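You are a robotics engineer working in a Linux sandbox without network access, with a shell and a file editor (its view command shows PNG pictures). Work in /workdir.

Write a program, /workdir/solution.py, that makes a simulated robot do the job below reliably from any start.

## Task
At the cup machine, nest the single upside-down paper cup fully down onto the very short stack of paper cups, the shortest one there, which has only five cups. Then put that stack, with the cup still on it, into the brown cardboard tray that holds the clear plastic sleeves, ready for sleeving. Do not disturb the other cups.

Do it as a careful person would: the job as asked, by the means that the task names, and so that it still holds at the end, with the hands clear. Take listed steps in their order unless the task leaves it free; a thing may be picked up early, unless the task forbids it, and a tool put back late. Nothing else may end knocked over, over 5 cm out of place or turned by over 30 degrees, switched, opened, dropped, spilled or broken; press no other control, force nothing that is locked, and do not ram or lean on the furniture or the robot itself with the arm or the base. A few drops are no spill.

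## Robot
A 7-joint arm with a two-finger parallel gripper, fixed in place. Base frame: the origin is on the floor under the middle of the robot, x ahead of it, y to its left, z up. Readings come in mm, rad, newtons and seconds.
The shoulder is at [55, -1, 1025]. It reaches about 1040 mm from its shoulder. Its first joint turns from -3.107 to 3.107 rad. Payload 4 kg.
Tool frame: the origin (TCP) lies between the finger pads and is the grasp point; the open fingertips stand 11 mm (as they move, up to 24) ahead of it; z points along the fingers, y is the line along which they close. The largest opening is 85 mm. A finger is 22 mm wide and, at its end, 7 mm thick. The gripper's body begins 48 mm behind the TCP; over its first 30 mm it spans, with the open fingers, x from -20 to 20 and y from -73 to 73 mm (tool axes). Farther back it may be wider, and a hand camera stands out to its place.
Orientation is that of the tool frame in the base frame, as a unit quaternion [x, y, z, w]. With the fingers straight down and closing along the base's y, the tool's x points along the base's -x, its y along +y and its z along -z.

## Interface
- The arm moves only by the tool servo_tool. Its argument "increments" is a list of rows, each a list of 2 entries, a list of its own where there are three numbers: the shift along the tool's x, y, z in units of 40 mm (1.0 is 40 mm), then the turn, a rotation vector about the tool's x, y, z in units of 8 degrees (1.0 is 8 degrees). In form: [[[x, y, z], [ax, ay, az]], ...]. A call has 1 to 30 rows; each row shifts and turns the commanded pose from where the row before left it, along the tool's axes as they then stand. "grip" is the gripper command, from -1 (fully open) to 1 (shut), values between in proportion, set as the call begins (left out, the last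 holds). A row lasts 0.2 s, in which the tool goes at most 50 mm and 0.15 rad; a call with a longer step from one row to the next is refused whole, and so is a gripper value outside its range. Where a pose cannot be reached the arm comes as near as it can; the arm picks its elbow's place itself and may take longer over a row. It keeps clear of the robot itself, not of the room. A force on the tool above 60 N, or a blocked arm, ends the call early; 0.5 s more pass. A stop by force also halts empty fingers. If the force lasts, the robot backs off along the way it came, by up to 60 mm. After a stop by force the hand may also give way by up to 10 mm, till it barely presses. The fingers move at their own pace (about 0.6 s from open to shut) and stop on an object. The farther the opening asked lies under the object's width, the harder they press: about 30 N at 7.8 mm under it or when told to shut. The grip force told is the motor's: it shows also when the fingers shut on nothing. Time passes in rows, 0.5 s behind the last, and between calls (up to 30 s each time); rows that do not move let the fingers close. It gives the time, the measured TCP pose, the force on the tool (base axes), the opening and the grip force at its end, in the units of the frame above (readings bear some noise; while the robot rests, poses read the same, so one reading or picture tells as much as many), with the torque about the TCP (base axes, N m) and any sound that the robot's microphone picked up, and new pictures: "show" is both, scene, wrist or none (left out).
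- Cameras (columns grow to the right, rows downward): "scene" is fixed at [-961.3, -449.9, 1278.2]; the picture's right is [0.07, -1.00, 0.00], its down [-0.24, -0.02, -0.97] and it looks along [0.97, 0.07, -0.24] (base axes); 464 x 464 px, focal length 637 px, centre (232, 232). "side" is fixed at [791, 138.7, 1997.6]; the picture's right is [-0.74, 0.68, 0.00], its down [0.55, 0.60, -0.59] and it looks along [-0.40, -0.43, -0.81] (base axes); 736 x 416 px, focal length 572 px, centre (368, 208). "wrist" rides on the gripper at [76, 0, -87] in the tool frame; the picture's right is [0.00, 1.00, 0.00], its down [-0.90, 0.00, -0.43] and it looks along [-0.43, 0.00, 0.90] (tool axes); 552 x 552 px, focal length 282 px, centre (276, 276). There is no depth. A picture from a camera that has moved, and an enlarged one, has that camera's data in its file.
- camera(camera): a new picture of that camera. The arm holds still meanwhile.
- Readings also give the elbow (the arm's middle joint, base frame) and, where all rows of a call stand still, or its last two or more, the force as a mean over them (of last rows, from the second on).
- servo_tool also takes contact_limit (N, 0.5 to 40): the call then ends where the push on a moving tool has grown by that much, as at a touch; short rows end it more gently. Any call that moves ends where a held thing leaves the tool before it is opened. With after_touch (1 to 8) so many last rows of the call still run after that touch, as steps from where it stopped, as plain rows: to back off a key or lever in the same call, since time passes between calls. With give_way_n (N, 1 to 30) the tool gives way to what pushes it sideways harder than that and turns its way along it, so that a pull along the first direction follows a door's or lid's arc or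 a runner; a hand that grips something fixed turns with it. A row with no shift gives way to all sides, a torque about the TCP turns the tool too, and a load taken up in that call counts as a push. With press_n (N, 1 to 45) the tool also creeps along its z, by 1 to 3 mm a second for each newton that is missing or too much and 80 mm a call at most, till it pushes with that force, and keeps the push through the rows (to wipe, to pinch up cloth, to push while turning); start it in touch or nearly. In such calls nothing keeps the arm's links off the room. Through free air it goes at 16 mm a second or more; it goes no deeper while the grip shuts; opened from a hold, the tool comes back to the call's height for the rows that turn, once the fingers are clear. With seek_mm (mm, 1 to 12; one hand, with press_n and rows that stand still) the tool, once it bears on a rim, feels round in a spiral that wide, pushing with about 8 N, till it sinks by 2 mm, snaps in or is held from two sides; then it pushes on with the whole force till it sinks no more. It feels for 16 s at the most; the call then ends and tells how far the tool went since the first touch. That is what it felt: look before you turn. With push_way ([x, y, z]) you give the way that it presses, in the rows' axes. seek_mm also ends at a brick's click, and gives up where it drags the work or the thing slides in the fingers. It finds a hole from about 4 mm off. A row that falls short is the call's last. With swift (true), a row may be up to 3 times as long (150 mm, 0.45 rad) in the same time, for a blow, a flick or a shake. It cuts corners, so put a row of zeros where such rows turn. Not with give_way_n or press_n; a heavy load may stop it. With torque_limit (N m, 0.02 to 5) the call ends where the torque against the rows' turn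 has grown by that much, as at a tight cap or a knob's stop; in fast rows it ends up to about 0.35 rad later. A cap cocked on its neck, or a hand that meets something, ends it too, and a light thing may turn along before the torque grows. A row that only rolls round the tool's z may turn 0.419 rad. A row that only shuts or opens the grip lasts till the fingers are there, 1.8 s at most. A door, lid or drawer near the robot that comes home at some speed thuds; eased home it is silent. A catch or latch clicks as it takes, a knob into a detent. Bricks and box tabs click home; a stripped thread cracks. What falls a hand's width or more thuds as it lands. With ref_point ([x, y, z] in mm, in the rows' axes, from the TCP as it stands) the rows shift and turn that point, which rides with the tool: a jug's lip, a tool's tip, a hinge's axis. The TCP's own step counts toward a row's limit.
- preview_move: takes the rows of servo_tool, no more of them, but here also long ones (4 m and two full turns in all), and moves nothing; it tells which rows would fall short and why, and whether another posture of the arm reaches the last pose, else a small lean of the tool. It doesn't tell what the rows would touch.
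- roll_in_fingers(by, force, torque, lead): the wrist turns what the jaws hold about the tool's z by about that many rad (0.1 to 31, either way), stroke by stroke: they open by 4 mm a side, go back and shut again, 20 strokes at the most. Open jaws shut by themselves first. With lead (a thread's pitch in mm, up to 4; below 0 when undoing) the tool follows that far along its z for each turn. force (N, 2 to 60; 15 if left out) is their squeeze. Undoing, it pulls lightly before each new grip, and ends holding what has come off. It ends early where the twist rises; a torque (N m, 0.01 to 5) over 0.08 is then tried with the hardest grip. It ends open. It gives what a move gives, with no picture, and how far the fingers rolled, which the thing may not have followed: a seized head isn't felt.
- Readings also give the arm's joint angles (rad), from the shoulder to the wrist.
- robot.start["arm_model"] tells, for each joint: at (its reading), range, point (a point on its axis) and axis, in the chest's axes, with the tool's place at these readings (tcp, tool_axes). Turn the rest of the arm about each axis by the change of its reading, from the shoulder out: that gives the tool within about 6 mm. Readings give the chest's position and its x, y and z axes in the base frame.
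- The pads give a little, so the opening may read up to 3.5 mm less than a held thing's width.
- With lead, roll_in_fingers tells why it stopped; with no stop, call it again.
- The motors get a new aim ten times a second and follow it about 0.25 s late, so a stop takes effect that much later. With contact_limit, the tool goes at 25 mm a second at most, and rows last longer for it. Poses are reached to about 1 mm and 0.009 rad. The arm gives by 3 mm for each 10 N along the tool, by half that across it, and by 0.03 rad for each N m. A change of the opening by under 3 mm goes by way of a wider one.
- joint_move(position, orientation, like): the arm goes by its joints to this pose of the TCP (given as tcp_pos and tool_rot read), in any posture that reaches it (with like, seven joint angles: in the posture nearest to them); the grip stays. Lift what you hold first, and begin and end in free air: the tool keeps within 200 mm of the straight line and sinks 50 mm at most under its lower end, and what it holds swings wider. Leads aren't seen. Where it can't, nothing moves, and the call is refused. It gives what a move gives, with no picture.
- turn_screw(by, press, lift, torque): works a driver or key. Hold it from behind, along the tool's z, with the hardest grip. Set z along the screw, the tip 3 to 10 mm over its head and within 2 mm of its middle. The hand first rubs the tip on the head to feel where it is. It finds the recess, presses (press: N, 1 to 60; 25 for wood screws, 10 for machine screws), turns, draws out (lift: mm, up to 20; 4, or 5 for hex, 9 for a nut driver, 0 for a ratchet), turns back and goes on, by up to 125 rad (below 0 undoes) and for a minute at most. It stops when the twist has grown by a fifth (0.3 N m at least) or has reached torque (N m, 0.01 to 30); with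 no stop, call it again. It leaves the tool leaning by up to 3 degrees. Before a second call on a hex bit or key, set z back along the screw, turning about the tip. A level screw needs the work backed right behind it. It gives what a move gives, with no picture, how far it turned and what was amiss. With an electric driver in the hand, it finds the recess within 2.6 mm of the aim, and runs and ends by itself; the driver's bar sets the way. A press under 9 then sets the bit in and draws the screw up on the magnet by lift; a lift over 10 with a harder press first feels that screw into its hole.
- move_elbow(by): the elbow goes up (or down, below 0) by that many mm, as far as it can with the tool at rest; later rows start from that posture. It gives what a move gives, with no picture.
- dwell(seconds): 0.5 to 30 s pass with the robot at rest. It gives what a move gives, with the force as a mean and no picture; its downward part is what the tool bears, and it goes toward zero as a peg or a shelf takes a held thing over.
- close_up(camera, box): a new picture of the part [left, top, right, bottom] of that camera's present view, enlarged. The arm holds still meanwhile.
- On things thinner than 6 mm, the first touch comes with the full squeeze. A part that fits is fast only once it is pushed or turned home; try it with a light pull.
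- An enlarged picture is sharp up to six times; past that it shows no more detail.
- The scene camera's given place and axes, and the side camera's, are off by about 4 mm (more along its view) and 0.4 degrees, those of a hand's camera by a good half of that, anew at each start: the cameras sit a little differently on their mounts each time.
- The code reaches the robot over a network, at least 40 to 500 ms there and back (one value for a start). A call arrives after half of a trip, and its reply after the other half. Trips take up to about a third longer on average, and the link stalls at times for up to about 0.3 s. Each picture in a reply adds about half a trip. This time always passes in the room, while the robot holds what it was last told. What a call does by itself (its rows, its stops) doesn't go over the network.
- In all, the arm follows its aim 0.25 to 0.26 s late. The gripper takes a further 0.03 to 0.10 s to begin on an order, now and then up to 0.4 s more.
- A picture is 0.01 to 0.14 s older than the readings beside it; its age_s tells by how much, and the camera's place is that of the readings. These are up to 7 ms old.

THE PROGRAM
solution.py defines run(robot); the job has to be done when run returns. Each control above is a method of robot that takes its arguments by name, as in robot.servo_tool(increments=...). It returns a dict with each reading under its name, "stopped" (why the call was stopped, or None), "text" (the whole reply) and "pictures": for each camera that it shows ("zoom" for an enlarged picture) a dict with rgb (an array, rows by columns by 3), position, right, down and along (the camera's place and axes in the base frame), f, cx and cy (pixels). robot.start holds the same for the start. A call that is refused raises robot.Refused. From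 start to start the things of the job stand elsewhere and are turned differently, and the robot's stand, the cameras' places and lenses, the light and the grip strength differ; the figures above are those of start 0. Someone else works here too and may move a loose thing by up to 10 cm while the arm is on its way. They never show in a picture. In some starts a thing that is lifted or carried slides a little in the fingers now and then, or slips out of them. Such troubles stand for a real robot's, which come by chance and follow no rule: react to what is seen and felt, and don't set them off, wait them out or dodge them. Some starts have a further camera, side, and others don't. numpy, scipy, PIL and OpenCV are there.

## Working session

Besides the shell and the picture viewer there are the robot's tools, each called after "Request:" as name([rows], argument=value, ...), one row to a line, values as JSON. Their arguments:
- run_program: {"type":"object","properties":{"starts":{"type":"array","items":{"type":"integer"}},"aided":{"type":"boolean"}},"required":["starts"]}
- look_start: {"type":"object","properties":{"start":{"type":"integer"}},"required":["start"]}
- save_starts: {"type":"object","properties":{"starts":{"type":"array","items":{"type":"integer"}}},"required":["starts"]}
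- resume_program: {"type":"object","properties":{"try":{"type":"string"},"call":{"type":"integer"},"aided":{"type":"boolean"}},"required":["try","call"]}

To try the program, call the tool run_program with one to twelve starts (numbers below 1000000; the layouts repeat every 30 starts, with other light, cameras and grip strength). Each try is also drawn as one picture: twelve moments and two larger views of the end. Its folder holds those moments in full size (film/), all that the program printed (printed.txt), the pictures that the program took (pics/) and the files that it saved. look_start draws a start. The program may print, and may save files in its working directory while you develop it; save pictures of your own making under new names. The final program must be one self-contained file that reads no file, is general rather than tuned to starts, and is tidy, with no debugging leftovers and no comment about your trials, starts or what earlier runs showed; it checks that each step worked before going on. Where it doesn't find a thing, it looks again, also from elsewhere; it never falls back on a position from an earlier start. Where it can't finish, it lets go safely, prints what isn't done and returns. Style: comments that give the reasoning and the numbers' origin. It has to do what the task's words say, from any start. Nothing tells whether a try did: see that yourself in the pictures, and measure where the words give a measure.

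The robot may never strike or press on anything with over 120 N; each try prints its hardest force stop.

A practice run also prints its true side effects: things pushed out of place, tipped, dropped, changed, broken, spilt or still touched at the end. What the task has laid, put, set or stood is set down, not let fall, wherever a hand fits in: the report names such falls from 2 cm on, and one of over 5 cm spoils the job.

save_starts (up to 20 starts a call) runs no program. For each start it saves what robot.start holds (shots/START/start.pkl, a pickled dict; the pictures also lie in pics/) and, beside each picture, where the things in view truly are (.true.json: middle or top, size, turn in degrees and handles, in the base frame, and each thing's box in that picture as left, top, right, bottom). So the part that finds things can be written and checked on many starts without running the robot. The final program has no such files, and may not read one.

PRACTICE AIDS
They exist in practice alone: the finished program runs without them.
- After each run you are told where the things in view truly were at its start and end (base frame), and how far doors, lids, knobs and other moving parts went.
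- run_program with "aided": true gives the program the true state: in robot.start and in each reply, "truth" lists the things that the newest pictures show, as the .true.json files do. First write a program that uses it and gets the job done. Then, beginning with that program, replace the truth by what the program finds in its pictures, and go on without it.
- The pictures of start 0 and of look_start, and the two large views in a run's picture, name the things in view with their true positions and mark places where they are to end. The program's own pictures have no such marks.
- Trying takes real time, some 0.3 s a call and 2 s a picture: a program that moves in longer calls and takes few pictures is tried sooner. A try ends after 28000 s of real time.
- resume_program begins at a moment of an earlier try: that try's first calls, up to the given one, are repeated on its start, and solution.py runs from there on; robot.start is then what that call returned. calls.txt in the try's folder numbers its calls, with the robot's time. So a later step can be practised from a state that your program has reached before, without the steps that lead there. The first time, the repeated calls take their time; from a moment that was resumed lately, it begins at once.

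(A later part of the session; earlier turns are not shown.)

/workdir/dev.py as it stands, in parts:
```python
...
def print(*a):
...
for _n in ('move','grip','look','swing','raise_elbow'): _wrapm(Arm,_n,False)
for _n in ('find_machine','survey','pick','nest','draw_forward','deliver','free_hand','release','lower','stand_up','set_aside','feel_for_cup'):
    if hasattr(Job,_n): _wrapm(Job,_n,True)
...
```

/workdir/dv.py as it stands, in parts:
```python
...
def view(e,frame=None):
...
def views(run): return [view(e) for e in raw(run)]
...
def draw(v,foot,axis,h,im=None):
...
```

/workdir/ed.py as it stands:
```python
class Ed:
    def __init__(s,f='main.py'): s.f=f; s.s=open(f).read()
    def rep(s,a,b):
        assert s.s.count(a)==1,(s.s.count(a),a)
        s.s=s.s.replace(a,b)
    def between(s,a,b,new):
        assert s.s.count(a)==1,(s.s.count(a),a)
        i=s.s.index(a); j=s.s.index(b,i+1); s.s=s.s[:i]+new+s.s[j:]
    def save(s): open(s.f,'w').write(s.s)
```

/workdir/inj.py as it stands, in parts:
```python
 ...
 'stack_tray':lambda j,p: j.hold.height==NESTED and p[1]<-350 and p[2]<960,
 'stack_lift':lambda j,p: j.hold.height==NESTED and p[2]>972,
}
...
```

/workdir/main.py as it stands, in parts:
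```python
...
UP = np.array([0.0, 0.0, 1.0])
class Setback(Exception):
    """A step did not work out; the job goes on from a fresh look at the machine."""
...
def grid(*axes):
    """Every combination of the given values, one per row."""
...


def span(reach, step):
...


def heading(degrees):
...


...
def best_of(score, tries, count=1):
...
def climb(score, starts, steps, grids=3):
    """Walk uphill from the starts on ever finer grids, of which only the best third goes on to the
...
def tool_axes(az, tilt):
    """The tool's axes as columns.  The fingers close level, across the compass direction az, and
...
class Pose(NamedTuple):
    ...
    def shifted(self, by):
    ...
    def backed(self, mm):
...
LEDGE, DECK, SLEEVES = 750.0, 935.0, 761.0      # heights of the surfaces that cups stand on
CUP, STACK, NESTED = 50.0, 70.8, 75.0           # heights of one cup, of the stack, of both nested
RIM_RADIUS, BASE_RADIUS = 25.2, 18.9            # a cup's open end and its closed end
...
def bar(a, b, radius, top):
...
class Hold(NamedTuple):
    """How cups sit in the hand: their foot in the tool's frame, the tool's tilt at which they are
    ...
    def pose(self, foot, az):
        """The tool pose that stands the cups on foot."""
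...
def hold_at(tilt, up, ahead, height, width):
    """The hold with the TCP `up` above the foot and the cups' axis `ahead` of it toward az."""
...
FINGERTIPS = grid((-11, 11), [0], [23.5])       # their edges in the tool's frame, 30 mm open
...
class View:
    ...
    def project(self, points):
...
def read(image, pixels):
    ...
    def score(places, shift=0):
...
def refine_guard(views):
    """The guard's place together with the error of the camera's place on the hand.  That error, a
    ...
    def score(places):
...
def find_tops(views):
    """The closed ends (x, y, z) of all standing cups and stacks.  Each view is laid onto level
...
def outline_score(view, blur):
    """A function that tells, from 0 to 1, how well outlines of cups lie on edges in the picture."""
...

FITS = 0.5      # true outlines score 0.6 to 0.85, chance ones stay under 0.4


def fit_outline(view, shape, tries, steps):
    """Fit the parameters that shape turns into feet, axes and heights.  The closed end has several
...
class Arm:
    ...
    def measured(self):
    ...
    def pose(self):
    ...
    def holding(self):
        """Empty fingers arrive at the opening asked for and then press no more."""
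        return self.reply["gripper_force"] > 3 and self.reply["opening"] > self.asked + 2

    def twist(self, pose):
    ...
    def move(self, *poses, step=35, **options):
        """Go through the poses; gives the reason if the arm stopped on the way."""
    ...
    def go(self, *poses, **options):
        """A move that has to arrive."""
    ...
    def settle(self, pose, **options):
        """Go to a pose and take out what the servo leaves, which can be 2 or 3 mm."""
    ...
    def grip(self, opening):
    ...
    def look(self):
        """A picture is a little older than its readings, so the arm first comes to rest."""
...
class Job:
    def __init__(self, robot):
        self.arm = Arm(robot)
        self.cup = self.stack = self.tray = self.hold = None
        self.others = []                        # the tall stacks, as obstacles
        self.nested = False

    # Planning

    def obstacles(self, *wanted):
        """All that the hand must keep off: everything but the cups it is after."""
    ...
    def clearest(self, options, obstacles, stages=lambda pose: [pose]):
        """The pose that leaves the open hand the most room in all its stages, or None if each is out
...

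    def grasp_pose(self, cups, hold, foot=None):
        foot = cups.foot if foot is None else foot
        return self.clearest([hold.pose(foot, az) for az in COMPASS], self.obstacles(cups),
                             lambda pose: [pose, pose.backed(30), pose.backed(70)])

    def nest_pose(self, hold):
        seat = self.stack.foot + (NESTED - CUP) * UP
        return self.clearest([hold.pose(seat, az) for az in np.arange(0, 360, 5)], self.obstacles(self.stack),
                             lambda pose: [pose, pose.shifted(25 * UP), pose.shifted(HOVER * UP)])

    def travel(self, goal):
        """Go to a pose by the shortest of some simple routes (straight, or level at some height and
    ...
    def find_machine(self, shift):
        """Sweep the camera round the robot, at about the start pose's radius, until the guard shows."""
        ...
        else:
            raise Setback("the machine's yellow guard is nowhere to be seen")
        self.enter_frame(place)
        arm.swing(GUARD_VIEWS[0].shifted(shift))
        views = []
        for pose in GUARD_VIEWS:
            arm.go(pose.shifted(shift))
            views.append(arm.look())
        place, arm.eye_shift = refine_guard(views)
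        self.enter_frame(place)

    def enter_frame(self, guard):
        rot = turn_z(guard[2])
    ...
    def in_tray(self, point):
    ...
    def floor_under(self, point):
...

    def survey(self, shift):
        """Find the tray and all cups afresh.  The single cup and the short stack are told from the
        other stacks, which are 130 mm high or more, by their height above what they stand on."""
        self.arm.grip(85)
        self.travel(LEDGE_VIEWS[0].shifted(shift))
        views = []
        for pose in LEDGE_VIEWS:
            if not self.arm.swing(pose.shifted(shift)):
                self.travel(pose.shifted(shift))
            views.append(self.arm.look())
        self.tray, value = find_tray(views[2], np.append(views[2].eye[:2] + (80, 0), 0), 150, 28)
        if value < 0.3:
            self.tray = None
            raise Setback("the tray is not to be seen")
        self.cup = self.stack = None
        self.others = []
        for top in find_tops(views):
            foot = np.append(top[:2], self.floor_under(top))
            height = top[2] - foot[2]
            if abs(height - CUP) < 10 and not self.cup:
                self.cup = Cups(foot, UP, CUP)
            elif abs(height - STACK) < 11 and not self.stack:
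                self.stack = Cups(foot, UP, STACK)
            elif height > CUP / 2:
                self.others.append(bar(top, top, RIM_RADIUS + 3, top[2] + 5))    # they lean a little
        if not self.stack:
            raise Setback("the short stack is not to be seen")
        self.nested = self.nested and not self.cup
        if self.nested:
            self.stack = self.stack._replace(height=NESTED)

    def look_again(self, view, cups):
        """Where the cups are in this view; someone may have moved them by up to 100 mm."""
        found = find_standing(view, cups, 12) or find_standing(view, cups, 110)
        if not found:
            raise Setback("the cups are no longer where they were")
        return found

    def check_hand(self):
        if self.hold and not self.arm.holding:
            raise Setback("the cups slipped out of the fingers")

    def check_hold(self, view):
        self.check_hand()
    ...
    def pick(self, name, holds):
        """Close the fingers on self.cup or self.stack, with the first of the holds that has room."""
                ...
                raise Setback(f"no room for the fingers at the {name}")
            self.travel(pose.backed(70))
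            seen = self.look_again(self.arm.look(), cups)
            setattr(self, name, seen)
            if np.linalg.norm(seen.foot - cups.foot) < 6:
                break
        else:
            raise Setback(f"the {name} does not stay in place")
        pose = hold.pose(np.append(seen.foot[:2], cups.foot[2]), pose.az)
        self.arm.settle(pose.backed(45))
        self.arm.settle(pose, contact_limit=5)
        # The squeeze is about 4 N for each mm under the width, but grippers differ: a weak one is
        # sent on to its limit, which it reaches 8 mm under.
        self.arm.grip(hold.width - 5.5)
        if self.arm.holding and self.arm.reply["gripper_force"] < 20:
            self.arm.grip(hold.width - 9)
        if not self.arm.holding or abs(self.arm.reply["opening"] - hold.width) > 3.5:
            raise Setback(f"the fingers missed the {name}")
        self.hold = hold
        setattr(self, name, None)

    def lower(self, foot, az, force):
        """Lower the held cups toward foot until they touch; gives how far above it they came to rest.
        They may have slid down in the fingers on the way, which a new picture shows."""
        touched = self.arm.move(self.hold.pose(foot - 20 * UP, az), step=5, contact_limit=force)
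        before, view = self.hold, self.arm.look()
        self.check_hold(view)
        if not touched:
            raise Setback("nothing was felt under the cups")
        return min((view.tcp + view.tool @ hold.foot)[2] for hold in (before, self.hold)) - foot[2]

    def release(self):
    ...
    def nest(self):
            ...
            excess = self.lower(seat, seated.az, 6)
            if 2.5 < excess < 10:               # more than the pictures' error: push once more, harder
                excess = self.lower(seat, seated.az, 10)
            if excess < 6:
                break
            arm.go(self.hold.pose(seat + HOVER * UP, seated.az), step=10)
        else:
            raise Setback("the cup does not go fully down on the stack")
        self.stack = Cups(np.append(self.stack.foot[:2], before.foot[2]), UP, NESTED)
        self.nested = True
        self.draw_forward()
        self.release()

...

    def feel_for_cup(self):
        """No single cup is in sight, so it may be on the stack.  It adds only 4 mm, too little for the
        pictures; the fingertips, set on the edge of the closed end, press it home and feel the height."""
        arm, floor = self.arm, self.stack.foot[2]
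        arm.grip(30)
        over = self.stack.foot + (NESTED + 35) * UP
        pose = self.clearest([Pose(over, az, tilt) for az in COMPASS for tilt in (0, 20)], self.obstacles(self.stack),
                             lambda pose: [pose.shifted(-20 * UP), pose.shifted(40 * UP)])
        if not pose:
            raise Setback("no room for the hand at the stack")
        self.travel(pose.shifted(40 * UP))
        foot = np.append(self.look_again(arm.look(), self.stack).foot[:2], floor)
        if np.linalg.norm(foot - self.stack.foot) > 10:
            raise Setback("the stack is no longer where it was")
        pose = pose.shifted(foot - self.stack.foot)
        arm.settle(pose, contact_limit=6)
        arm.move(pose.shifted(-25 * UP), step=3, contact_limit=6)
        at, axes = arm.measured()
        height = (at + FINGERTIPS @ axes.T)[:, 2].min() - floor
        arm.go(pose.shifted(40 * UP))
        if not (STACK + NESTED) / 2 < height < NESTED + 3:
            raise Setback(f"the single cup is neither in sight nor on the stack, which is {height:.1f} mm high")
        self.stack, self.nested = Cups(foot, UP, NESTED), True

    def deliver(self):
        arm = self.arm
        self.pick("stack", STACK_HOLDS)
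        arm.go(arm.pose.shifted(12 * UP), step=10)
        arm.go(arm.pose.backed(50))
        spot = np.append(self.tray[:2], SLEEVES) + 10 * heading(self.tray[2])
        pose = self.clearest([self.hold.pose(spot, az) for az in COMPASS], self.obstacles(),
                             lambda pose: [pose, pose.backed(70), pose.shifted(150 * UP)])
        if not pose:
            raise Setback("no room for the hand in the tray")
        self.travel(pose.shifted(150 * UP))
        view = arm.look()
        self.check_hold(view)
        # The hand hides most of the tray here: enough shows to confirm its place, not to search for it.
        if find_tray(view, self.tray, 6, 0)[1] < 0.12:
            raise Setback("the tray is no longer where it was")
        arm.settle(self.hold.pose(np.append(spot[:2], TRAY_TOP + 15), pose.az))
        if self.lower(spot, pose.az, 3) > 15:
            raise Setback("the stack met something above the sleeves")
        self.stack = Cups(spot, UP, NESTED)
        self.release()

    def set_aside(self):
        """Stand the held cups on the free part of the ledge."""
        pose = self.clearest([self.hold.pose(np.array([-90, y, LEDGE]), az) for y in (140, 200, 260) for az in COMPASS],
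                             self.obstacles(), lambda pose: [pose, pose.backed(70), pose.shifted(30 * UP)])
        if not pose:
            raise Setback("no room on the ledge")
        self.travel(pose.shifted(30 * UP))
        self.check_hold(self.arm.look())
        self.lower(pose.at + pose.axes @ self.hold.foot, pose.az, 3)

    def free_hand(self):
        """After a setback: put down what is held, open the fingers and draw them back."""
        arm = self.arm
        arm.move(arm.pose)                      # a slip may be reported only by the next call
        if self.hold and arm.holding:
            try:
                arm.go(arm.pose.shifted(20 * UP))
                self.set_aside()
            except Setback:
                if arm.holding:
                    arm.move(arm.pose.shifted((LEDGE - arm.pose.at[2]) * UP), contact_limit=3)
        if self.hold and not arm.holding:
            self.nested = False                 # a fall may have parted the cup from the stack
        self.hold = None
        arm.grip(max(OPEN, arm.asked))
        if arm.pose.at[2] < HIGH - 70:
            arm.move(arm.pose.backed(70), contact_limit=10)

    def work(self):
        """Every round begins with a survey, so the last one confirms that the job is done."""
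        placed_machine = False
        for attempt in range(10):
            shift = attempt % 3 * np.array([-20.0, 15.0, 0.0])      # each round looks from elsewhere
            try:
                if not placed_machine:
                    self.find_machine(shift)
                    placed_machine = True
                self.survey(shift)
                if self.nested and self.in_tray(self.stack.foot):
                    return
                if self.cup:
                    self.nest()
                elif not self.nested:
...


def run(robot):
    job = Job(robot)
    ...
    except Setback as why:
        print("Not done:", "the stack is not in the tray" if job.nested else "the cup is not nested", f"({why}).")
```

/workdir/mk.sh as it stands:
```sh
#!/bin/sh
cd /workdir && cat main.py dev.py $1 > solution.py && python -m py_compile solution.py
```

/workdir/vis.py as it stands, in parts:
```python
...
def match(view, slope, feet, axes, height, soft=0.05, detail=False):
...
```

View /tmp/a.png

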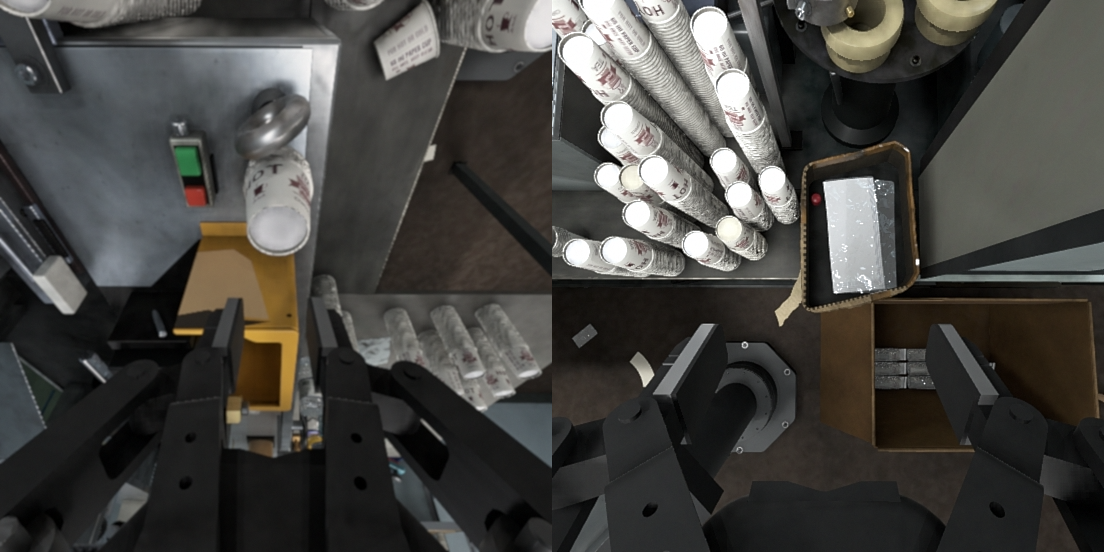

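```bash
cd /workdir && cat > t_sl.py <<'E'
import re,glob,numpy as np, main as m
n=0; ev=[]
for d in sorted(glob.glob('runs/01[3-8]_start*')+glob.glob('runs/02[0-2]_start*')):
    L=open(d+'/log.txt').read().split('\n'); n+=1
    hold=None; out=[]; last=None
    for l in L:
        if l.startswith('== pick'): name=l.split()[2]
        g=re.match(r'\s+(grip|look|move) \[(.*?)\] az(\S+) t(\S+) op (\S+) (\S+) T (\S+)',l)
        if not g: continue
        at=np.array(g.group(2).split(),float); A=m.tool_axes(float(g.group(3)),float(g.group(4))); F=float(g.group(6)); T=float(g.group(7))
        t=re.search(r'\| %s \[(.*?)\] t(\d+)'%('cup' if 'name' in dir() and name=='cup' else 'st'),l)
        if g.group(1)=='look' and t and F<3: last=np.array(t.group(1).split(),float)
        if g.group(1)=='grip':
            if F>3 and last is not None: hold=A.T@(last-at); T0=T; k=0
            else: hold=None
        if g.group(1)=='look' and hold is not None and t and F>3:
            h=A.T@(np.array(t.group(1).split(),float)-at); k+=1
            dd=(h-hold)[[0,2]]
            if np.linalg.norm(dd)>2.6: out.append(f'{name}{k}@{T-T0:.0f}s {dd.round(0)} t{t.group(2)}')
            hold=h
    if out: print(d[5:],' | '.join(out))
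print(n)
E
python t_sl.py
```

```text
013_start19 cup1@12s [ 4. -2.] t1
013_start32 cup1@12s [ 4. -1.] t1
013_start36 cup1@12s [2. 2.] t1 | stack1@10s [3. 3.] t1
013_start37 cup1@11s [4. 3.] t1 | stack1@8s [-2. -2.] t8
013_start52 cup1@11s [ 3. -2.] t2
014_start31 stack1@8s [1. 3.] t0
014_start35 cup1@12s [ 4. -0.] t2
014_start36 cup1@12s [4. 6.] t1 | stack1@9s [4. 3.] t0
014_start38 cup2@22s [2. 4.] t2
014_start39 stack1@10s [3. 2.] t0
014_start40 cup1@12s [4. 4.] t2 | cup2@25s [1. 3.] t1
014_start41 cup1@12s [ 5. -2.] t1
014_start52 cup1@12s [ 3. -3.] t1 | stack1@8s [3. 2.] t0
015_start38 cup1@12s [3. 3.] t1 | cup2@14s [2. 5.] t1
015_start40 cup1@12s [5. 6.] t1 | stack1@9s [2. 2.] t0
015_start43 cup1@11s [3. 3.] t1 | stack1@8s [2. 2.] t1
015_start44 stack1@8s [4. 3.] t1 | stack3@26s [-4. -4.] t1 | stack1@10s [5. 4.] t1
015_start48 cup1@12s [ 3. -1.] t1 | stack1@8s [3. 2.] t0
015_start49 cup1@12s [ 4. -1.] t1 | stack1@8s [4. 3.] t0
015_start50 stack1@8s [4. 4.] t0
015_start51 cup1@11s [ 4. -2.] t2
015_start54 cup1@14s [ 3. -1.] t1
017_start44 stack1@8s [3. 2.] t0
017_start46 cup2@14s [0. 4.] t4 | stack1@9s [2. 2.] t1
017_start55 cup1@12s [1. 8.] t1 | stack1@8s [4. 2.] t0
017_start56 cup1@11s [4. 1.] t0
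017_start57 cup1@14s [4. 1.] t0 | stack1@10s [-6.  8.] t8
017_start58 cup1@14s [6. 3.] t1 | cup3@24s [1. 5.] t1 | stack1@9s [3. 2.] t0 | stack2@19s [-1.  4.] t2
017_start59 cup1@14s [ 3. -2.] t1 | stack1@10s [4. 3.] t0
017_start60 cup1@12s [9. 9.] t2 | stack1@9s [3. 3.] t0
018_start58 cup1@14s [7. 3.] t1 | cup3@24s [1. 3.] t1 | stack1@11s [3. 2.] t0
018_start61 stack1@12s [4. 2.] t0
018_start62 stack1@9s [3. 2.] t0
018_start64 cup1@12s [3. 4.] t1 | stack1@11s [-6.  3.] t9
018_start65 cup1@13s [ 4. -2.] t1
018_start67 stack1@12s [-7.  9.] t10
018_start68 cup1@12s [2. 2.] t0
018_start69 cup1@12s [ 3. -1.] t1 | stack1@11s [4. 3.] t0
020_start11 cup1@12s [5. 2.] t2 | stack1@13s [3. 2.] t0
020_start4 cup1@12s [3. 4.] t0
021_start0 cup1@14s [ 6. 14.] t1 | stack1@14s [-3. -0.] t1
021_start19 cup1@12s [ 4. -2.] t2
022_start2 cup1@12s [6. 7.] t1 | cup3@23s [2. 4.] t1
022_start3 cup1@12s [2. 4.] t1 | cup4@29s [2. 5.] t1
022_start5 stack1@12s [3. 2.] t0 | stack2@31s [-3. -2.] t0 | stack1@13s [3. 2.] t0
022_start6 stack1@11s [3. 2.] t0
022_start8 cup1@12s [2. 3.] t2
022_start9 cup1@12s [ 3. -1.] t1
59
```

```bash
cd /workdir && cp main.py main_v022.py && grep -h "  grip" runs/01[5-9]*/log.txt | awk '{for(i=1;i<=NF;i++) if($i=="op" && $(i+2)>3) print $(i+1),$(i+2)}' | sort -k2 -n | awk '{a[NR]=$0} END{for(i=1;i<=NR;i+=int(NR/14)) print a[i]; print a[NR]}' | tr '\n' ';'; python - <<'E'
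from ed import Ed
e=Ed()
e.rep('''def turn_z(degrees):''','''def leaning(lean, toward):
    """The direction that leans from the vertical by lean, toward a compass direction."""
    return np.sin(np.radians(lean)) * heading(toward) + np.cos(np.radians(lean)) * UP


def turn_z(degrees):''')
e.rep('''    offsets = np.array(list(itertools.product((0, -1, 1), repeat=len(steps)))) * steps
''','''    offsets = grid(*((0, -step, step) if step else [0] for step in steps))
''')
e.rep('''TRAY_TOP = 815.0
''','''TRAY_TOP = 815.0
LYING, MOUTH_UP = 97.0, 180.0                   # leans after a fall; the taper adds 7 degrees
''')
e.between('class Cups(NamedTuple):','class Hold(NamedTuple):','''def foot_height(lean, height):
    """How far above the surface the middle of the open end is when cups rest with this lean."""
    across, along = abs(np.sin(np.radians(lean))), np.cos(np.radians(lean))
    return max(RIM_RADIUS * across, BASE_RADIUS * across - height * along)


class Cups(NamedTuple):
    """A cup or a stack: the middle of its open end, its length, and how its closed end leans."""
    foot: np.ndarray
    height: float
    lean: float = 0.0
    toward: float = 0.0

    @property
    def obstacle(self):
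        end = self.foot + self.height * leaning(self.lean, self.toward)
        return bar(self.foot, end, RIM_RADIUS, max(self.foot[2], end[2]) + RIM_RADIUS * (self.lean == LYING))

    def grasps(self, hold):
        """The tool poses that take them in this hold: any az, unless they lie on their side."""
        if self.lean == LYING:
            return [hold.pose(self.foot, self.toward + 180, LYING), hold.pose(self.foot, self.toward, -LYING)]
        return [hold.pose(self.foot, az, self.lean) for az in COMPASS]


''')
e.between('    def pose(self, foot, az):','def hold_at(','''    def pose(self, foot, az, lean=0):
        """The tool pose that puts the cups on foot, upright or leaning away from az."""
        tilt = (self.tilt + lean + 180) % 360 - 180
        return Pose(foot - tool_axes(az, tilt) @ self.foot, az, tilt)


''')
e.rep('''HOVER = 60.0 ''','''# Fallen cups are held round their middle.  The first tilt lets the hand stand them up in one go; the
# others serve to lay them where it can.
FALLEN_TILTS = (-52, 52, -75, 75, -97, 97, -140, 140, -120, 120)
HOVER = 60.0 ''')
e.rep('''COMPASS = np.arange(0, 360, 10)
''','')
e.rep('''UP = np.array([0.0, 0.0, 1.0])
''','''UP = np.array([0.0, 0.0, 1.0])
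COMPASS = np.arange(0, 360, 10)
''')
e.rep('''for up in (0, hold.height - CUP / 2)]''','''for up in (0, hold.height / 2, hold.height)]''')
e.between('def fit_outline(', '# ------------------------------------------------------------------------------------------ the arm', '''def fit_outline(views, shape, tries, steps):
    """Fit the parameters that shape turns into feet, axes and heights, in the two views that show
    them best.  The closed end has several edges close together and a single climb may settle on the
    wrong one, so the hundred tries that do best in blurred pictures all climb in the sharp ones."""
    def score_with(blur):
        each = [outline_score(view, blur) for view in views]
        return lambda fits: np.sort([score(*shape(fits)) for score in each], 0)[-2:].mean(0)
    return climb(score_with(1.0), best_of(score_with(2.5), tries, 100), steps, grids=5)


def fit_cups(views, like, tries):
    """Cups as long and leaning as like, fitted from the tries (x, y, z, toward), and their score."""
    fit, value = fit_outline(views, lambda fits: (fits[:, :3], leaning(like.lean, fits[:, 3]), like.height),
                             tries, (1.6, 1.6, 1.6, 4 * (like.lean == LYING)))
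    return like._replace(foot=fit[:3], toward=fit[3]), value


def find_near(view, cups, reach):
    """The cups within reach of where they were, or None."""
    tries = (*cups.foot, cups.toward) + grid(span(reach, 2), span(reach, 2), [0], [0])
    found, value = fit_cups([view], cups, tries)
    return found if value > FITS else None


def find_fallen(views, spots, height):
    """Cups of this length that lie on their side or stand mouth up on one of the spots, or None."""
    finds = []
    for lean, towards in ((LYING, COMPASS[::2]), (MOUTH_UP, [0])):
        feet = spots + foot_height(lean, height) * UP
        tries = np.vstack([np.insert(feet, 3, toward, axis=1) for toward in towards])
        finds.append(fit_cups(views, Cups(None, height, lean), tries))
    found, value = max(finds, key=lambda find: find[1])
    return found if value > FITS else None


def find_hold(view, hold):
    """The hold as the picture shows it, or None.  Flat pads let the cups shift and swing only in
    their own plane."""
    def shape(fits):
        axes = np.stack([-np.sin(np.radians(fits[:, 3])), 0 * fits[:, 3], -np.cos(np.radians(fits[:, 3]))], -1)
        return view.tcp + fits[:, :3] @ view.tool.T, axes @ view.tool.T, hold.height
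    tries = (*hold.foot, hold.tilt) + grid(span(18, 2), [0], span(18, 2), span(15, 3))
    fit, value = fit_outline([view], shape, tries, (1.6, 0.8, 1.6, 2))
    return hold._replace(foot=fit[:3], tilt=fit[3]) if value > FITS else None


''')
e.save()
E
cat > t_f.py <<'E'
import numpy as np, cv2, time, sys, main as m, dv
def test(run,k0,H):
    V=dv.views(run)[k0:k0+5]
    tops=m.find_tops(V)
    spots=m.grid(np.arange(-170,190,5),np.arange(-500,400,5),[750.])
    spots=spots[(spots[:,0]<-10)|((spots[:,1]>0)&(spots[:,1]<120))]; spots[(spots[:,0]>0),2]=935
    spots=spots[np.min([np.hypot(*(spots-t)[:,:2].T) for t in tops],0)>30]
    out=[]
    f=m.fit_cups
    m.fit_cups=lambda *a:(out.append(f(*a)),out[-1])[1]
    t=time.process_time(); m.find_fallen(V,spots,H); m.fit_cups=f
    print(run,k0,len(spots),'%.0fs'%(time.process_time()-t),[(c.foot.round(),round(c.toward),round(v,2)) for c,v in out])
    return V,max(out,key=lambda x:x[1])[0]
if __name__=='__main__':
    rows=[]
    for run,k0,H in (('022_start7',10,50),('022_start8',15,75),('021_start0',11,50),('021_start19',12,75)):
        V,c=test(run,k0,H); row=[]
        for v in V:
            im=dv.draw(v,c.foot,m.leaning(c.lean,c.toward),H); u,w=np.clip(v.project(c.foot),50,501).astype(int)
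            row.append(cv2.resize(im[w-50:w+50,u-50:u+50],None,fx=2.5,fy=2.5))
        rows.append(np.hstack(row))
    cv2.imwrite('/tmp/a.png',np.vstack(rows))
E
python t_f.py
```

```text
45.0 10.4;50.5 12.7;50.2 14.4;49.9 16.8;45.7 19.2;49.9 19.9;50.0 20.8;50.1 21.8;50.4 22.5;50.4 23.0;50.0 25.0;45.6 25.9;45.0 27.1;45.4 30.9;45.7 33.1;45.7 34.5;022_start7 10 5312 26s [(array([-116.,    4.,  779.]), 34, np.float64(0.74)), (array([-62., 395., 790.]), 0, np.float64(0.59))]
022_start8 15 5550 31s [(array([-172., -436.,  774.]), 97, np.float64(0.52)), (array([-111.,  111.,  829.]), 0, np.float64(0.78))]
021_start0 11 5441 27s [(array([-170.,  -19.,  781.]), 0, np.float64(0.61)), (array([-61., 393., 794.]), 0, np.float64(0.6))]
021_start19 12 5453 29s [(array([-168., -435.,  771.]), 97, np.float64(0.53)), (array([-58., 396., 819.]), 0, np.float64(0.57))]
```

View /tmp/a.png

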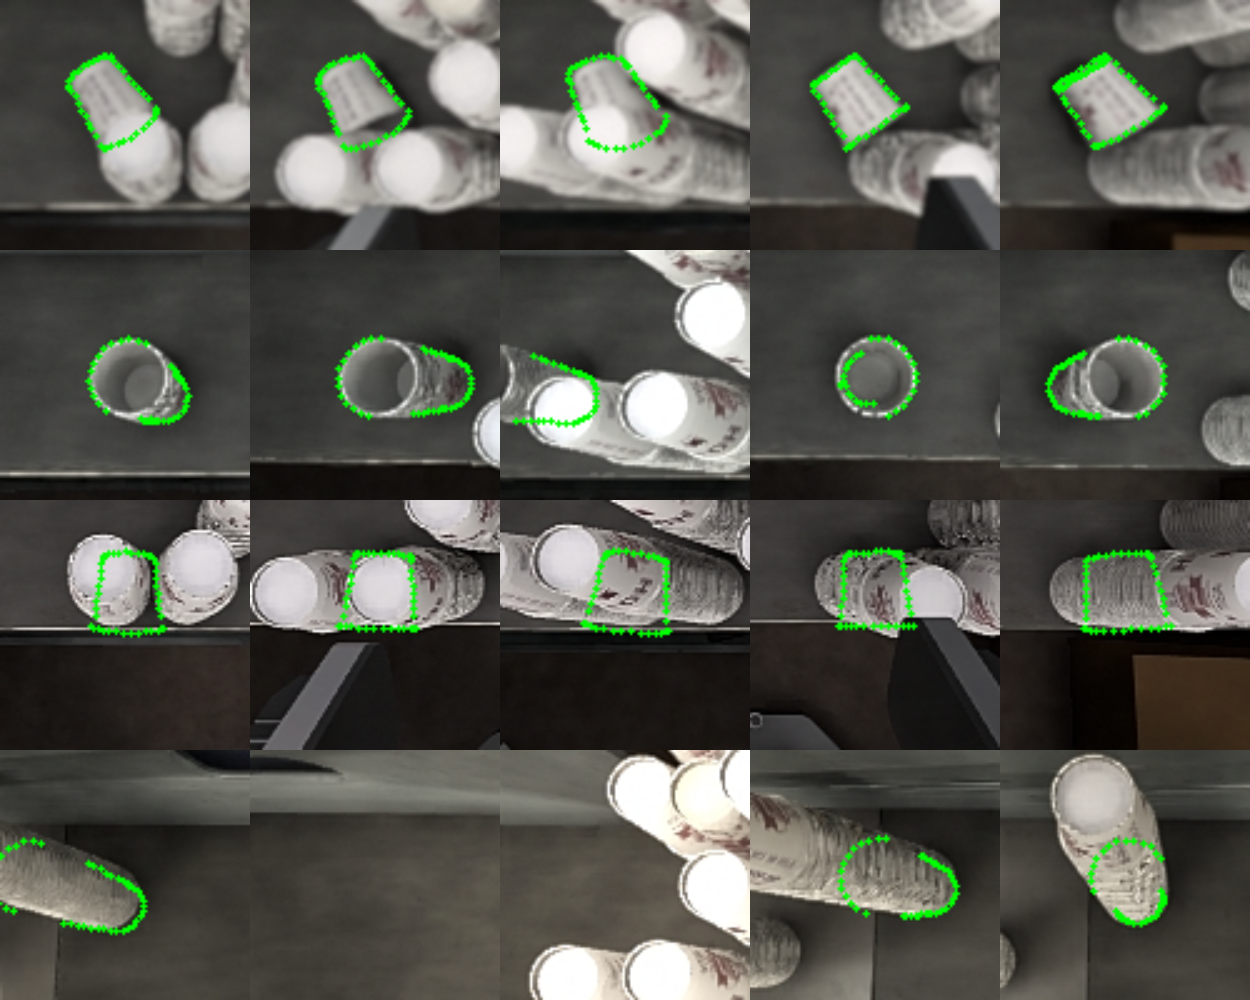

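```bash
cd /workdir && cat > t_f2.py <<'E'
import numpy as np, glob, main as m, dv
from multiprocessing import Pool
def test(a):
    run,k0,H=a
    V=dv.views(run); V=V[k0:k0+5] if k0>=0 else V[-5:]
    tops=m.find_tops(V)
    spots=m.grid(np.arange(-160,190,6),np.arange(-490,370,6),[750.])
    spots=spots[(spots[:,0]<-10)|((spots[:,1]>0)&(spots[:,1]<120))]; spots[(spots[:,0]>0),2]=935
    spots=spots[np.min([np.hypot(*(spots-t)[:,:2].T) for t in tops],0)>30]
    out=[]; f=m.fit_cups
    m.fit_cups=lambda *a:(out.append(f(*a)),out[-1])[1]
    m.find_fallen(V,spots,H); m.fit_cups=f; s=f'{run} H{H} '
    for c,v in out:
        ax=m.leaning(c.lean,c.toward); mid=c.foot+ax*H/2
        each=np.sort([m.outline_score(w,1.0)(c.foot[None],ax,H)[0] for w in V])
        s+=f'| {c.foot.round()} v{v:.2f} {each[-3:].round(2)} d{min(np.hypot(*(mid-t)[:2]) for t in tops):.0f} '
    return s
if __name__=='__main__':
    A=[('022_start7',10,50),('022_start8',15,75)]+[(d[5:],-1,(50,75)[i%2]) for i,d in enumerate(sorted(glob.glob('runs/01[89]_start*')))]
    with Pool(2) as p:
        for s in p.map(test,A,1): print(s)
E
time python t_f2.py
```

```text
022_start7 H50 | [-116.    4.  779.] v0.74 [0.62 0.74 0.74] d11 | [ -85. -178.  783.] v0.49 [0.26 0.46 0.53] d45 
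022_start8 H75 | [-172. -435.  774.] v0.52 [0.42 0.52 0.53] d183 | [-112.  111.  828.] v0.78 [0.77 0.78 0.78] d125 
018_start58 H50 | [-116.  -21.  776.] v0.56 [0.39 0.55 0.58] d13 | [ -82. -179.  783.] v0.50 [0.18 0.45 0.55] d43 
018_start61 H75 | [-102.    1.  785.] v0.52 [0.18 0.45 0.59] d10 | [-144.    2.  832.] v0.53 [0.27 0.48 0.58] d12 
018_start62 H50 | [-121.  -26.  772.] v0.54 [0.42 0.52 0.56] d10 | [ -81. -180.  784.] v0.47 [0.08 0.43 0.51] d45 
018_start63 H75 | [-167. -432.  779.] v0.54 [0.41 0.51 0.58] d90 | [-91. -77. 825.] v0.40 [0.24 0.37 0.44] d19 
018_start64 H50 | [-112.  -76.  791.] v0.53 [0.13 0.52 0.55] d12 | [ -81. -179.  784.] v0.49 [0.12 0.45 0.54] d47 
018_start65 H75 | [-165. -438.  765.] v0.53 [0.41 0.48 0.58] d92 | [-77. -70. 839.] v0.42 [0.11 0.33 0.51] d30 
018_start66 H50 | [-167.  -27.  784.] v0.59 [0.38 0.55 0.63] d14 | [ -77. -179.  784.] v0.47 [0.11 0.44 0.5 ] d46 
018_start67 H75 | [ -28. -351.  786.] v0.54 [0.36 0.52 0.56] d74 | [-146.    3.  833.] v0.52 [0.26 0.48 0.56] d13 
018_start68 H50 | [-116.  -19.  781.] v0.54 [0.46 0.53 0.54] d7 | [ -78. -179.  786.] v0.48 [0.08 0.48 0.49] d46 
018_start69 H75 | [ -28. -350.  786.] v0.51 [0.3  0.5  0.52] d72 | [-84. -70. 854.] v0.46 [0.09 0.43 0.48] d29 
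019_start100 H50 | [-121.  -22.  775.] v0.54 [0.42 0.54 0.54] d8 | [-143.    4.  811.] v0.51 [0.22 0.44 0.58] d14 
019_start101 H75 | [-101.   -9.  784.] v0.55 [0.19 0.53 0.56] d6 | [-155. -160.  827.] v0.42 [0.23 0.4  0.43] d26 
019_start102 H50 | [-109.  -75.  792.] v0.55 [0.16 0.55 0.55] d14 | [ -80. -179.  786.] v0.49 [0.1  0.45 0.53] d46 
019_start103 H75 | [-99.  -1. 774.] v0.52 [0.18 0.5  0.53] d13 | [-141.    4.  835.] v0.52 [0.34 0.48 0.56] d17 
019_start104 H50 | [-115.  -16.  768.] v0.53 [0.27 0.49 0.58] d11 | [-144.    2.  808.] v0.55 [0.22 0.53 0.57] d13 
019_start105 H75 | [-98.  -3. 770.] v0.52 [0.32 0.51 0.54] d11 | [-77. -71. 853.] v0.43 [0.12 0.39 0.47] d30 
019_start106 H50 | [-116.  -21.  777.] v0.56 [0.36 0.53 0.58] d14 | [ -81. -179.  783.] v0.49 [0.07 0.45 0.54] d45 
019_start107 H75 | [-174. -433.  778.] v0.52 [0.43 0.5  0.54] d86 | [-144.    3.  831.] v0.52 [0.24 0.44 0.59] d13 
real	5m15.111s
user	10m17.364s
sys	0m3.309s
```

```bash
cd /workdir && python - <<'E'
from ed import Ed
e=Ed()
e.rep('''    found, value = max(finds, key=lambda find: find[1])
    return found if value > FITS else None
''','''    found, value = max(finds, key=lambda find: find[1])
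    return found if value > FALLEN_FITS else None
''')
e.rep('''FITS = 0.5      # true outlines score 0.6 to 0.85, chance ones stay under 0.4
''','''FITS = 0.5              # from close by, true outlines score 0.6 to 0.85 and chance ones under 0.4
FALLEN_FITS = 0.66      # from afar, the sides of the tall stacks score up to 0.6 as a fallen cup
''')
e.rep('''RIM_RADIUS * (self.lean == LYING))''','''RIM_RADIUS * (abs(self.lean) == LYING))''')
e.rep('''        return self.reply["gripper_force"] > 3 and self.reply["opening"] > self.asked + 2
''','''        return self.reply["gripper_force"] > 3 and self.reply["opening"] > self.asked
''')
e.rep('''        self.nested = False

    # Planning''','''        self.machine_found = self.nested = self.delivered = False

    # Planning''')
e.between('    def grasp_pose(self','    def nest_pose','''    def grasp_pose(self, cups, hold):
        return self.clearest(cups.grasps(hold), self.obstacles(cups),
                             lambda pose: [pose, pose.backed(30), pose.backed(70)])

''')
e.rep('''        place, arm.eye_shift = refine_guard(views)
        self.enter_frame(place)
''','''        place, arm.eye_shift = refine_guard(views)
        self.enter_frame(place)
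        self.machine_found = True
''')
e.rep('''    def survey(self, shift):
        """Find the tray and all cups afresh.  The single cup and the short stack are told from the
        other stacks, which are 130 mm high or more, by their height above what they stand on."""
''','''    def rested(self, cups):
        """The cups at the height that their surface gives them, which is surer than a picture's."""
        z = self.floor_under(cups.foot) + foot_height(cups.lean, cups.height)
        return cups._replace(foot=np.append(cups.foot[:2], z))

    def fallen(self, views, height):
        """Search the ledge, the tray and the free part of the deck for cups that have fallen over."""
        spots = np.vstack([grid(range(-166, 0, 6), range(-490, 400, 6)), grid(range(3, 190, 6), range(3, 120, 6))])
        found = find_fallen(views, np.array([(*spot, self.floor_under((*spot, 0))) for spot in spots]), height)
        return found and self.rested(found)

    def survey(self, shift, troubled):
        """Find the tray and all cups afresh.  The single cup and the short stack are told from the
        other stacks, which are 130 mm high or more, by their height above what they stand on."""
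''')
e.between('''        for top in find_tops(views):''','    def check_hand','''        for top in find_tops(views):
            foot = np.append(top[:2], self.floor_under(top))
            height = top[2] - foot[2]
            if abs(height - CUP) < 10 and not self.cup:
                self.cup = Cups(foot, CUP)
            elif abs(height - STACK) < 11 and not self.stack:
                self.stack = Cups(foot, NESTED if self.nested else STACK)
            elif height > CUP + 10:
                self.others.append(bar(top, top, RIM_RADIUS + 3, top[2] + 5))    # they lean a little
        # From above, cups on their side can pass for a standing cup, so a fallen find comes first.
        if not self.stack:
            self.cup, self.stack = None, self.fallen(views, NESTED)
        elif not self.nested and (troubled or not self.cup):
            self.cup = self.fallen(views, CUP) or self.cup
        if not self.stack:
            raise Setback("the short stack is not to be seen")
        if self.nested and (self.cup or self.stack.lean):
            self.nested, self.stack = False, self.stack._replace(height=STACK)

    def look_again(self, view, cups):
        """Where the cups are in this view; someone may have moved them by up to 100 mm."""
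        found = find_near(view, cups, 12) or find_near(view, cups, 110)
        if not found:
            raise Setback("the cups are no longer where they were")
        return self.rested(found)

''')
e.rep('''        pose = hold.pose(np.append(seen.foot[:2], cups.foot[2]), pose.az)
''','''        pose = hold.pose(seen.foot, pose.az + seen.toward - cups.toward, pose.tilt - hold.tilt)
''')
e.rep('''        self.hold = hold
        setattr(self, name, None)
''','''        self.hold, self.delivered = hold, False
        setattr(self, name, None)
''')
e.rep('''    def lower(self, foot, az, force):''','''    def lower(self, foot, az, force, lean=0):''')
e.rep('''self.hold.pose(foot - 20 * UP, az), step=5''','''self.hold.pose(foot - 20 * UP, az, lean), step=5''')
e.rep('''        self.stack = Cups(np.append(self.stack.foot[:2], before.foot[2]), UP, NESTED)
        self.nested = True
''','''        self.stack, self.nested = self.stack._replace(height=NESTED), True
''')
e.between('    def feel_for_cup(self):','    def deliver(self):','''    def feel_for_cup(self):
        """No single cup is in sight, so it may be on the stack.  It adds only 4 mm, too little for the
        pictures; the fingertips, set on the edge of the closed end, press it home and feel the height."""
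        arm = self.arm
        arm.grip(30)
        over = self.stack.foot + (NESTED + 35) * UP
        pose = self.clearest([Pose(over, az, tilt) for az in COMPASS for tilt in (0, 20)], self.obstacles(self.stack),
                             lambda pose: [pose.shifted(-20 * UP), pose.shifted(40 * UP)])
        if not pose:
            raise Setback("no room for the hand at the stack")
        self.travel(pose.shifted(40 * UP))
        before, self.stack = self.stack, self.look_again(arm.look(), self.stack)
        if np.linalg.norm(self.stack.foot - before.foot) > 10:
            raise Setback("the stack is no longer where it was")
        pose = pose.shifted(self.stack.foot - before.foot)
        arm.settle(pose, contact_limit=6)
        arm.move(pose.shifted(-25 * UP), step=3, contact_limit=6)
        at, axes = arm.measured()
        height = (at + FINGERTIPS @ axes.T - self.stack.foot)[:, 2].min()
        arm.go(pose.shifted(40 * UP))
        if not (STACK + NESTED) / 2 < height < NESTED + 3:
            raise Setback("the single cup is neither in sight nor down on the stack")
        self.stack, self.nested = self.stack._replace(height=NESTED), True

''')
e.rep('''        self.stack = Cups(spot, UP, NESTED)
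        self.release()
''','''        self.stack, self.delivered = Cups(spot, NESTED), True
        self.release()
''')
e.between('    def set_aside(self):','    def free_hand','''    def set_aside(self):
        """Put the held cups on the free part of the ledge: upright if the hold allows it, or else on
        their side along the ledge, where the hand has room to take them anew and stand them up."""
        self.arm.go(self.arm.pose.shifted(20 * UP))
        for lean, azs in ((0, COMPASS), (LYING, (90, 270)), (-LYING, (90, 270))):
            feet = grid([-90], (140, 200, 260), [LEDGE + foot_height(lean, self.hold.height)])
            pose = self.clearest([self.hold.pose(foot, az, lean) for foot in feet for az in azs], self.obstacles(),
                                 lambda pose: [pose, pose.backed(70), pose.shifted(30 * UP)])
            if pose:
                break
        else:
            raise Setback("no room on the ledge")
        cups = Cups(pose.at + pose.axes @ self.hold.foot, self.hold.height, lean, pose.az + 180)
        self.travel(pose.shifted(30 * UP))
        self.check_hold(self.arm.look())
        self.lower(cups.foot, pose.az, 3, lean)
        self.others.append(cups.obstacle)

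    def put_right(self, name):
        """Turn the fallen cup or stack toward upright; from mouth up, that takes two goes."""
        height = getattr(self, name).height
        self.pick(name, [hold_at(tilt, 28, 7 * np.sign(tilt), height, 47.5) for tilt in FALLEN_TILTS])
        self.set_aside()
        self.release()

''')
e.rep('''                arm.go(arm.pose.shifted(20 * UP))
                self.set_aside()
''','''                self.set_aside()
''')
e.between('    def work(self):','def run(robot)','''    def advance(self):
        """Do what the survey shows is left to do."""
        if self.stack.lean:
            self.put_right("stack")
        elif self.cup and self.cup.lean:
            self.put_right("cup")
        else:
            if self.cup:
                self.nest()
            elif not self.nested:
                self.feel_for_cup()
            self.deliver()

    def work(self):
        """Every round begins with a survey, so the last one confirms that the job is done."""
        setbacks = []
        for attempt in range(12):
            shift = attempt % 3 * np.array([-20.0, 15.0, 0.0])      # each round looks from elsewhere
            try:
                if not self.machine_found:
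                    self.find_machine(shift)
                self.survey(shift, troubled=bool(setbacks))
                if self.nested and self.delivered and self.in_tray(self.stack.foot):
                    return
                self.advance()
            except Setback as why:
                print("Setback:", why)
                self.free_hand()
                setbacks.append(str(why))
                if setbacks.count(str(why)) > 3:
                    raise
        raise Setback("too many setbacks")


''')
e.rep('''        print("Not done:", "the stack is not in the tray" if job.nested else "the cup is not nested", f"({why}).")''',
'''        left = "" if job.nested else "the cup is not known to be nested, and "
        print(f"Not done: {left}the stack is not known to stand in the tray ({why}).")''')
e.save()
E
sed -i "s/'set_aside','feel_for_cup')/'set_aside','feel_for_cup','put_right','fallen')/" dev.py
python - <<'E'
s=open('/workdir/inj.py').read()
s=s.replace(" 'stack_lift'"," 'cup_edge':lambda j,p: j.hold.height==CUP and p[2]>1040 and p[0]>-60,\n 'stack_lift'")
open('/workdir/inj.py','w').write(s)
E
(cat inj.py; echo "_PLAN={7:'cup_beside',8:'stack_back',9:'stack_tray',10:'cup_beside',12:'stack_back'}") > /tmp/x.py; ./mk.sh /tmp/x.py && python -m pyflakes main.py; echo ok
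```

```text
ok
python3.13: No module named pyflakes
```

Request:
run_program(starts=[7,8,9], aided=true)

```text
start 7: the program ran to its end; ended at 412 s after 154 calls; force stops 0; side effects: none; picture: runs/023_start7/film.png
truly, at the start (base frame, mm): paper cup stack middle [552.0, -376.0, 970.0], turned -9.0 degrees; cardboard tray middle [128.0, -612.0, 784.0], turned -135.0 degrees; top cup middle [709.0, -87.0, 947.0], turned 85.0 degrees; paper cup stack middle [710.0, -87.0, 895.0], turned 85.0 degrees; top cup middle [752.0, 30.0, 956.0], turned -106.0 degrees; top cup middle [658.0, 113.0, 876.0], turned -160.0 degrees; top cup middle [576.0, 180.0, 876.0], turned 66.0 degrees; top cup middle [359.0, -314.0, 872.0], turned 61.0 degrees; paper cup stack middle [752.0, 31.0, 903.0], turned -106.0 degrees; top cup middle [502.0, -219.0, 775.0], turned -135.0 degrees; top cup middle [502.0, 247.0, 876.0], turned -135.0 degrees; counted cup stack middle [658.0, 113.0, 823.0], turned -160.0 degrees; counted cup stack middle [576.0, 180.0, 823.0], turned 66.0 degrees; paper cup stack middle [710.0, -87.0, 809.0], turned 85.0 degrees; paper cup stack middle [361.0, -314.0, 821.0], turned 61.0 degrees; top cup middle [323.0, -353.0, 876.0], turned -105.0 degrees
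truly, at the end (base frame, mm): paper cup stack middle [128.0, -631.0, 797.0], turned 1.0 degrees; cardboard tray middle [128.0, -612.0, 784.0], turned -135.0 degrees; top cup middle [709.0, -87.0, 947.0], turned 85.0 degrees; top cup middle [752.0, 30.0, 956.0], turned -106.0 degrees; paper cup stack middle [710.0, -87.0, 895.0], turned 85.0 degrees; paper cup stack middle [752.0, 31.0, 903.0], turned -106.0 degrees; top cup middle [658.0, 113.0, 876.0], turned -160.0 degrees; top cup middle [576.0, 180.0, 876.0], turned 66.0 degrees; counted cup stack middle [658.0, 113.0, 823.0], turned -160.0 degrees; paper cup stack middle [710.0, -87.0, 809.0], turned 85.0 degrees; paper cup stack middle [753.0, 32.0, 813.0], turned -106.0 degrees; counted cup stack middle [576.0, 180.0, 823.0], turned 66.0 degrees; top cup middle [502.0, 247.0, 876.0], turned -135.0 degrees; counted cup stack middle [640.0, 251.0, 823.0], turned 133.0 degrees; counted cup stack middle [502.0, 247.0, 823.0], turned -135.0 degrees; lid middle [940.0, 141.0, 960.0], turned -135.0 degrees
truly, parts that move: deck start button slides from 0 (shut) to 3 (open) mm: -0 at the start, -0 to -0 on the way, -0 at the end; deck stop button slides from 0 (shut) to 3 (open) mm: -0 at the start, -0 to -0 on the way, -0 at the end; main switch turns from 0 (shut) to 90 (open) degrees: 90 at the start, 90 to 90 on the way, 90 at the end; heater switch turns from 0 (shut) to 60 (open) degrees: 0 at the start, 0 to 0 on the way, 0 at the end; green start button slides from 0 (shut) to 4 (open) mm: -0 at the start, -0 to -0 on the way, -0 at the end; red stop button slides from 0 (shut) to 4 (open) mm: -0 at the start, -0 to -0 on the way, -0 at the end; mould carousel turns from 0 (shut) to 360 (open) degrees: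 0 at the start, 0 to 0 on the way, 0 at the end
SCENARIO cup_beside
Setback: injected
Setback: the cups are no longer where they were
Done: the cup is nested on the short stack, and the stack stands in the tray.

start 8: the program ran to its end; ended at 244 s after 103 calls; force stops 0; side effects: none; picture: runs/023_start8/film.png
truly, at the start (base frame, mm): paper cup stack middle [524.0, -401.0, 970.0], turned -141.0 degrees; cardboard tray middle [93.0, -648.0, 784.0], turned -135.0 degrees; top cup middle [324.0, -349.0, 872.0], turned 61.0 degrees; top cup middle [288.0, -389.0, 876.0], turned -105.0 degrees; top cup middle [301.0, -446.0, 880.0], turned -135.0 degrees; top cup middle [301.0, -507.0, 918.0], turned -80.0 degrees; top cup middle [363.0, -524.0, 939.0], turned 15.0 degrees; paper cup stack middle [326.0, -349.0, 821.0], turned 61.0 degrees; top cup middle [410.0, -546.0, 977.0], turned -168.0 degrees; top cup middle [343.0, -476.0, 880.0], turned 135.0 degrees; paper cup stack middle [289.0, -388.0, 823.0], turned -105.0 degrees; top cup middle [224.0, -470.0, 859.0], turned 134.0 degrees; paper cup stack middle [301.0, -508.0, 865.0], turned -80.0 degrees; paper cup stack middle [302.0, -445.0, 825.0], turned -135.0 degrees; paper cup stack middle [363.0, -525.0, 886.0], turned 15.0 degrees; paper cup stack middle [410.0, -546.0, 924.0], turned -168.0 degrees
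truly, at the end (base frame, mm): 
truly, parts that move: deck stop button slides from 0 (shut) to 3 (open) mm: -0 at the start, -0 to -0 on the way, -0 at the end; deck start button slides from 0 (shut) to 3 (open) mm: -0 at the start, -0 to -0 on the way, -0 at the end; main switch turns from 0 (shut) to 90 (open) degrees: 90 at the start, 90 to 90 on the way, 90 at the end; green start button slides from 0 (shut) to 4 (open) mm: -0 at the start, -0 to -0 on the way, -0 at the end; red stop button slides from 0 (shut) to 4 (open) mm: -0 at the start, -0 to -0 on the way, -0 at the end
SCENARIO stack_back
Setback: injected
Setback: no clear way for the hand
Setback: no clear way for the hand
Setback: no clear way for the hand
Setback: no clear way for the hand
Not done: the cup is not known to be nested, and the stack is not known to stand in the tray (no clear way for the hand).

start 9: the program ran to its end; ended at 387 s after 158 calls; force stops 0; side effects: deck stack was dropped, not set down; paper cup stack was let fall 15 cm into its place; picture: runs/023_start9/film.png
truly, at the start (base frame, mm): paper cup stack middle [492.0, -393.0, 970.0], turned -136.0 degrees; cardboard tray middle [58.0, -612.0, 784.0], turned -135.0 degrees; top cup middle [189.0, -435.0, 859.0], turned 134.0 degrees; top cup middle [171.0, -483.0, 859.0], turned 174.0 degrees; top cup middle [265.0, -472.0, 918.0], turned -80.0 degrees; top cup middle [252.0, -353.0, 876.0], turned -105.0 degrees; top cup middle [265.0, -410.0, 880.0], turned -135.0 degrees; top cup middle [236.0, -601.0, 968.0], turned 119.0 degrees; paper cup stack middle [189.0, -434.0, 815.0], turned 134.0 degrees; paper cup stack middle [170.0, -483.0, 815.0], turned 174.0 degrees;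 paper cup stack middle [265.0, -473.0, 865.0], turned -80.0 degrees; top cup middle [327.0, -488.0, 939.0], turned 15.0 degrees; top cup middle [289.0, -314.0, 872.0], turned 61.0 degrees; paper cup stack middle [235.0, -601.0, 916.0], turned 119.0 degrees; cup shell stack middle [204.0, -711.0, 1180.0], turned -135.0 degrees; top cup middle [308.0, -441.0, 880.0], turned 135.0 degrees
truly, at the end (base frame, mm): paper cup stack middle [57.0, -630.0, 797.0], turned -125.0 degrees; cardboard tray middle [58.0, -612.0, 784.0], turned -135.0 degrees; top cup middle [639.0, -87.0, 947.0], turned 85.0 degrees; top cup middle [681.0, 30.0, 956.0], turned -106.0 degrees; paper cup stack middle [639.0, -87.0, 895.0], turned 85.0 degrees; paper cup stack middle [681.0, 31.0, 903.0], turned -106.0 degrees; top cup middle [587.0, 113.0, 876.0], turned -160.0 degrees; top cup middle [506.0, 180.0, 876.0], turned 66.0 degrees; counted cup stack middle [587.0, 113.0, 823.0], turned -160.0 degrees; paper cup stack middle [639.0, -87.0, 809.0], turned 85.0 degrees; paper cup stack middle [682.0, 32.0, 813.0], turned -106.0 degrees; counted cup stack middle [506.0, 180.0, 823.0], turned 66.0 degrees; top cup middle [569.0, 251.0, 876.0], turned 133.0 degrees; top cup middle [431.0, 247.0, 876.0], turned -135.0 degrees; deck stop button middle [527.0, -416.0, 955.0], slid to -0.0 (shut 0.0, open 3.0); counted cup stack middle [569.0, 251.0, 823.0], turned 133.0 degrees
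truly, parts that move: deck start button slides from 0 (shut) to 3 (open) mm: -0 at the start, -0 to -0 on the way, -0 at the end; deck stop button slides from 0 (shut) to 3 (open) mm: -0 at the start, -0 to -0 on the way, -0 at the end; mould carousel turns from 0 (shut) to 360 (open) degrees: 0 at the start, 0 to 0 on the way, 0 at the end
SCENARIO stack_tray
Setback: injected
Setback: no clear way for the hand
Setback: the cups are no longer where they were
Done: the cup is nested on the short stack, and the stack stands in the tray.
```

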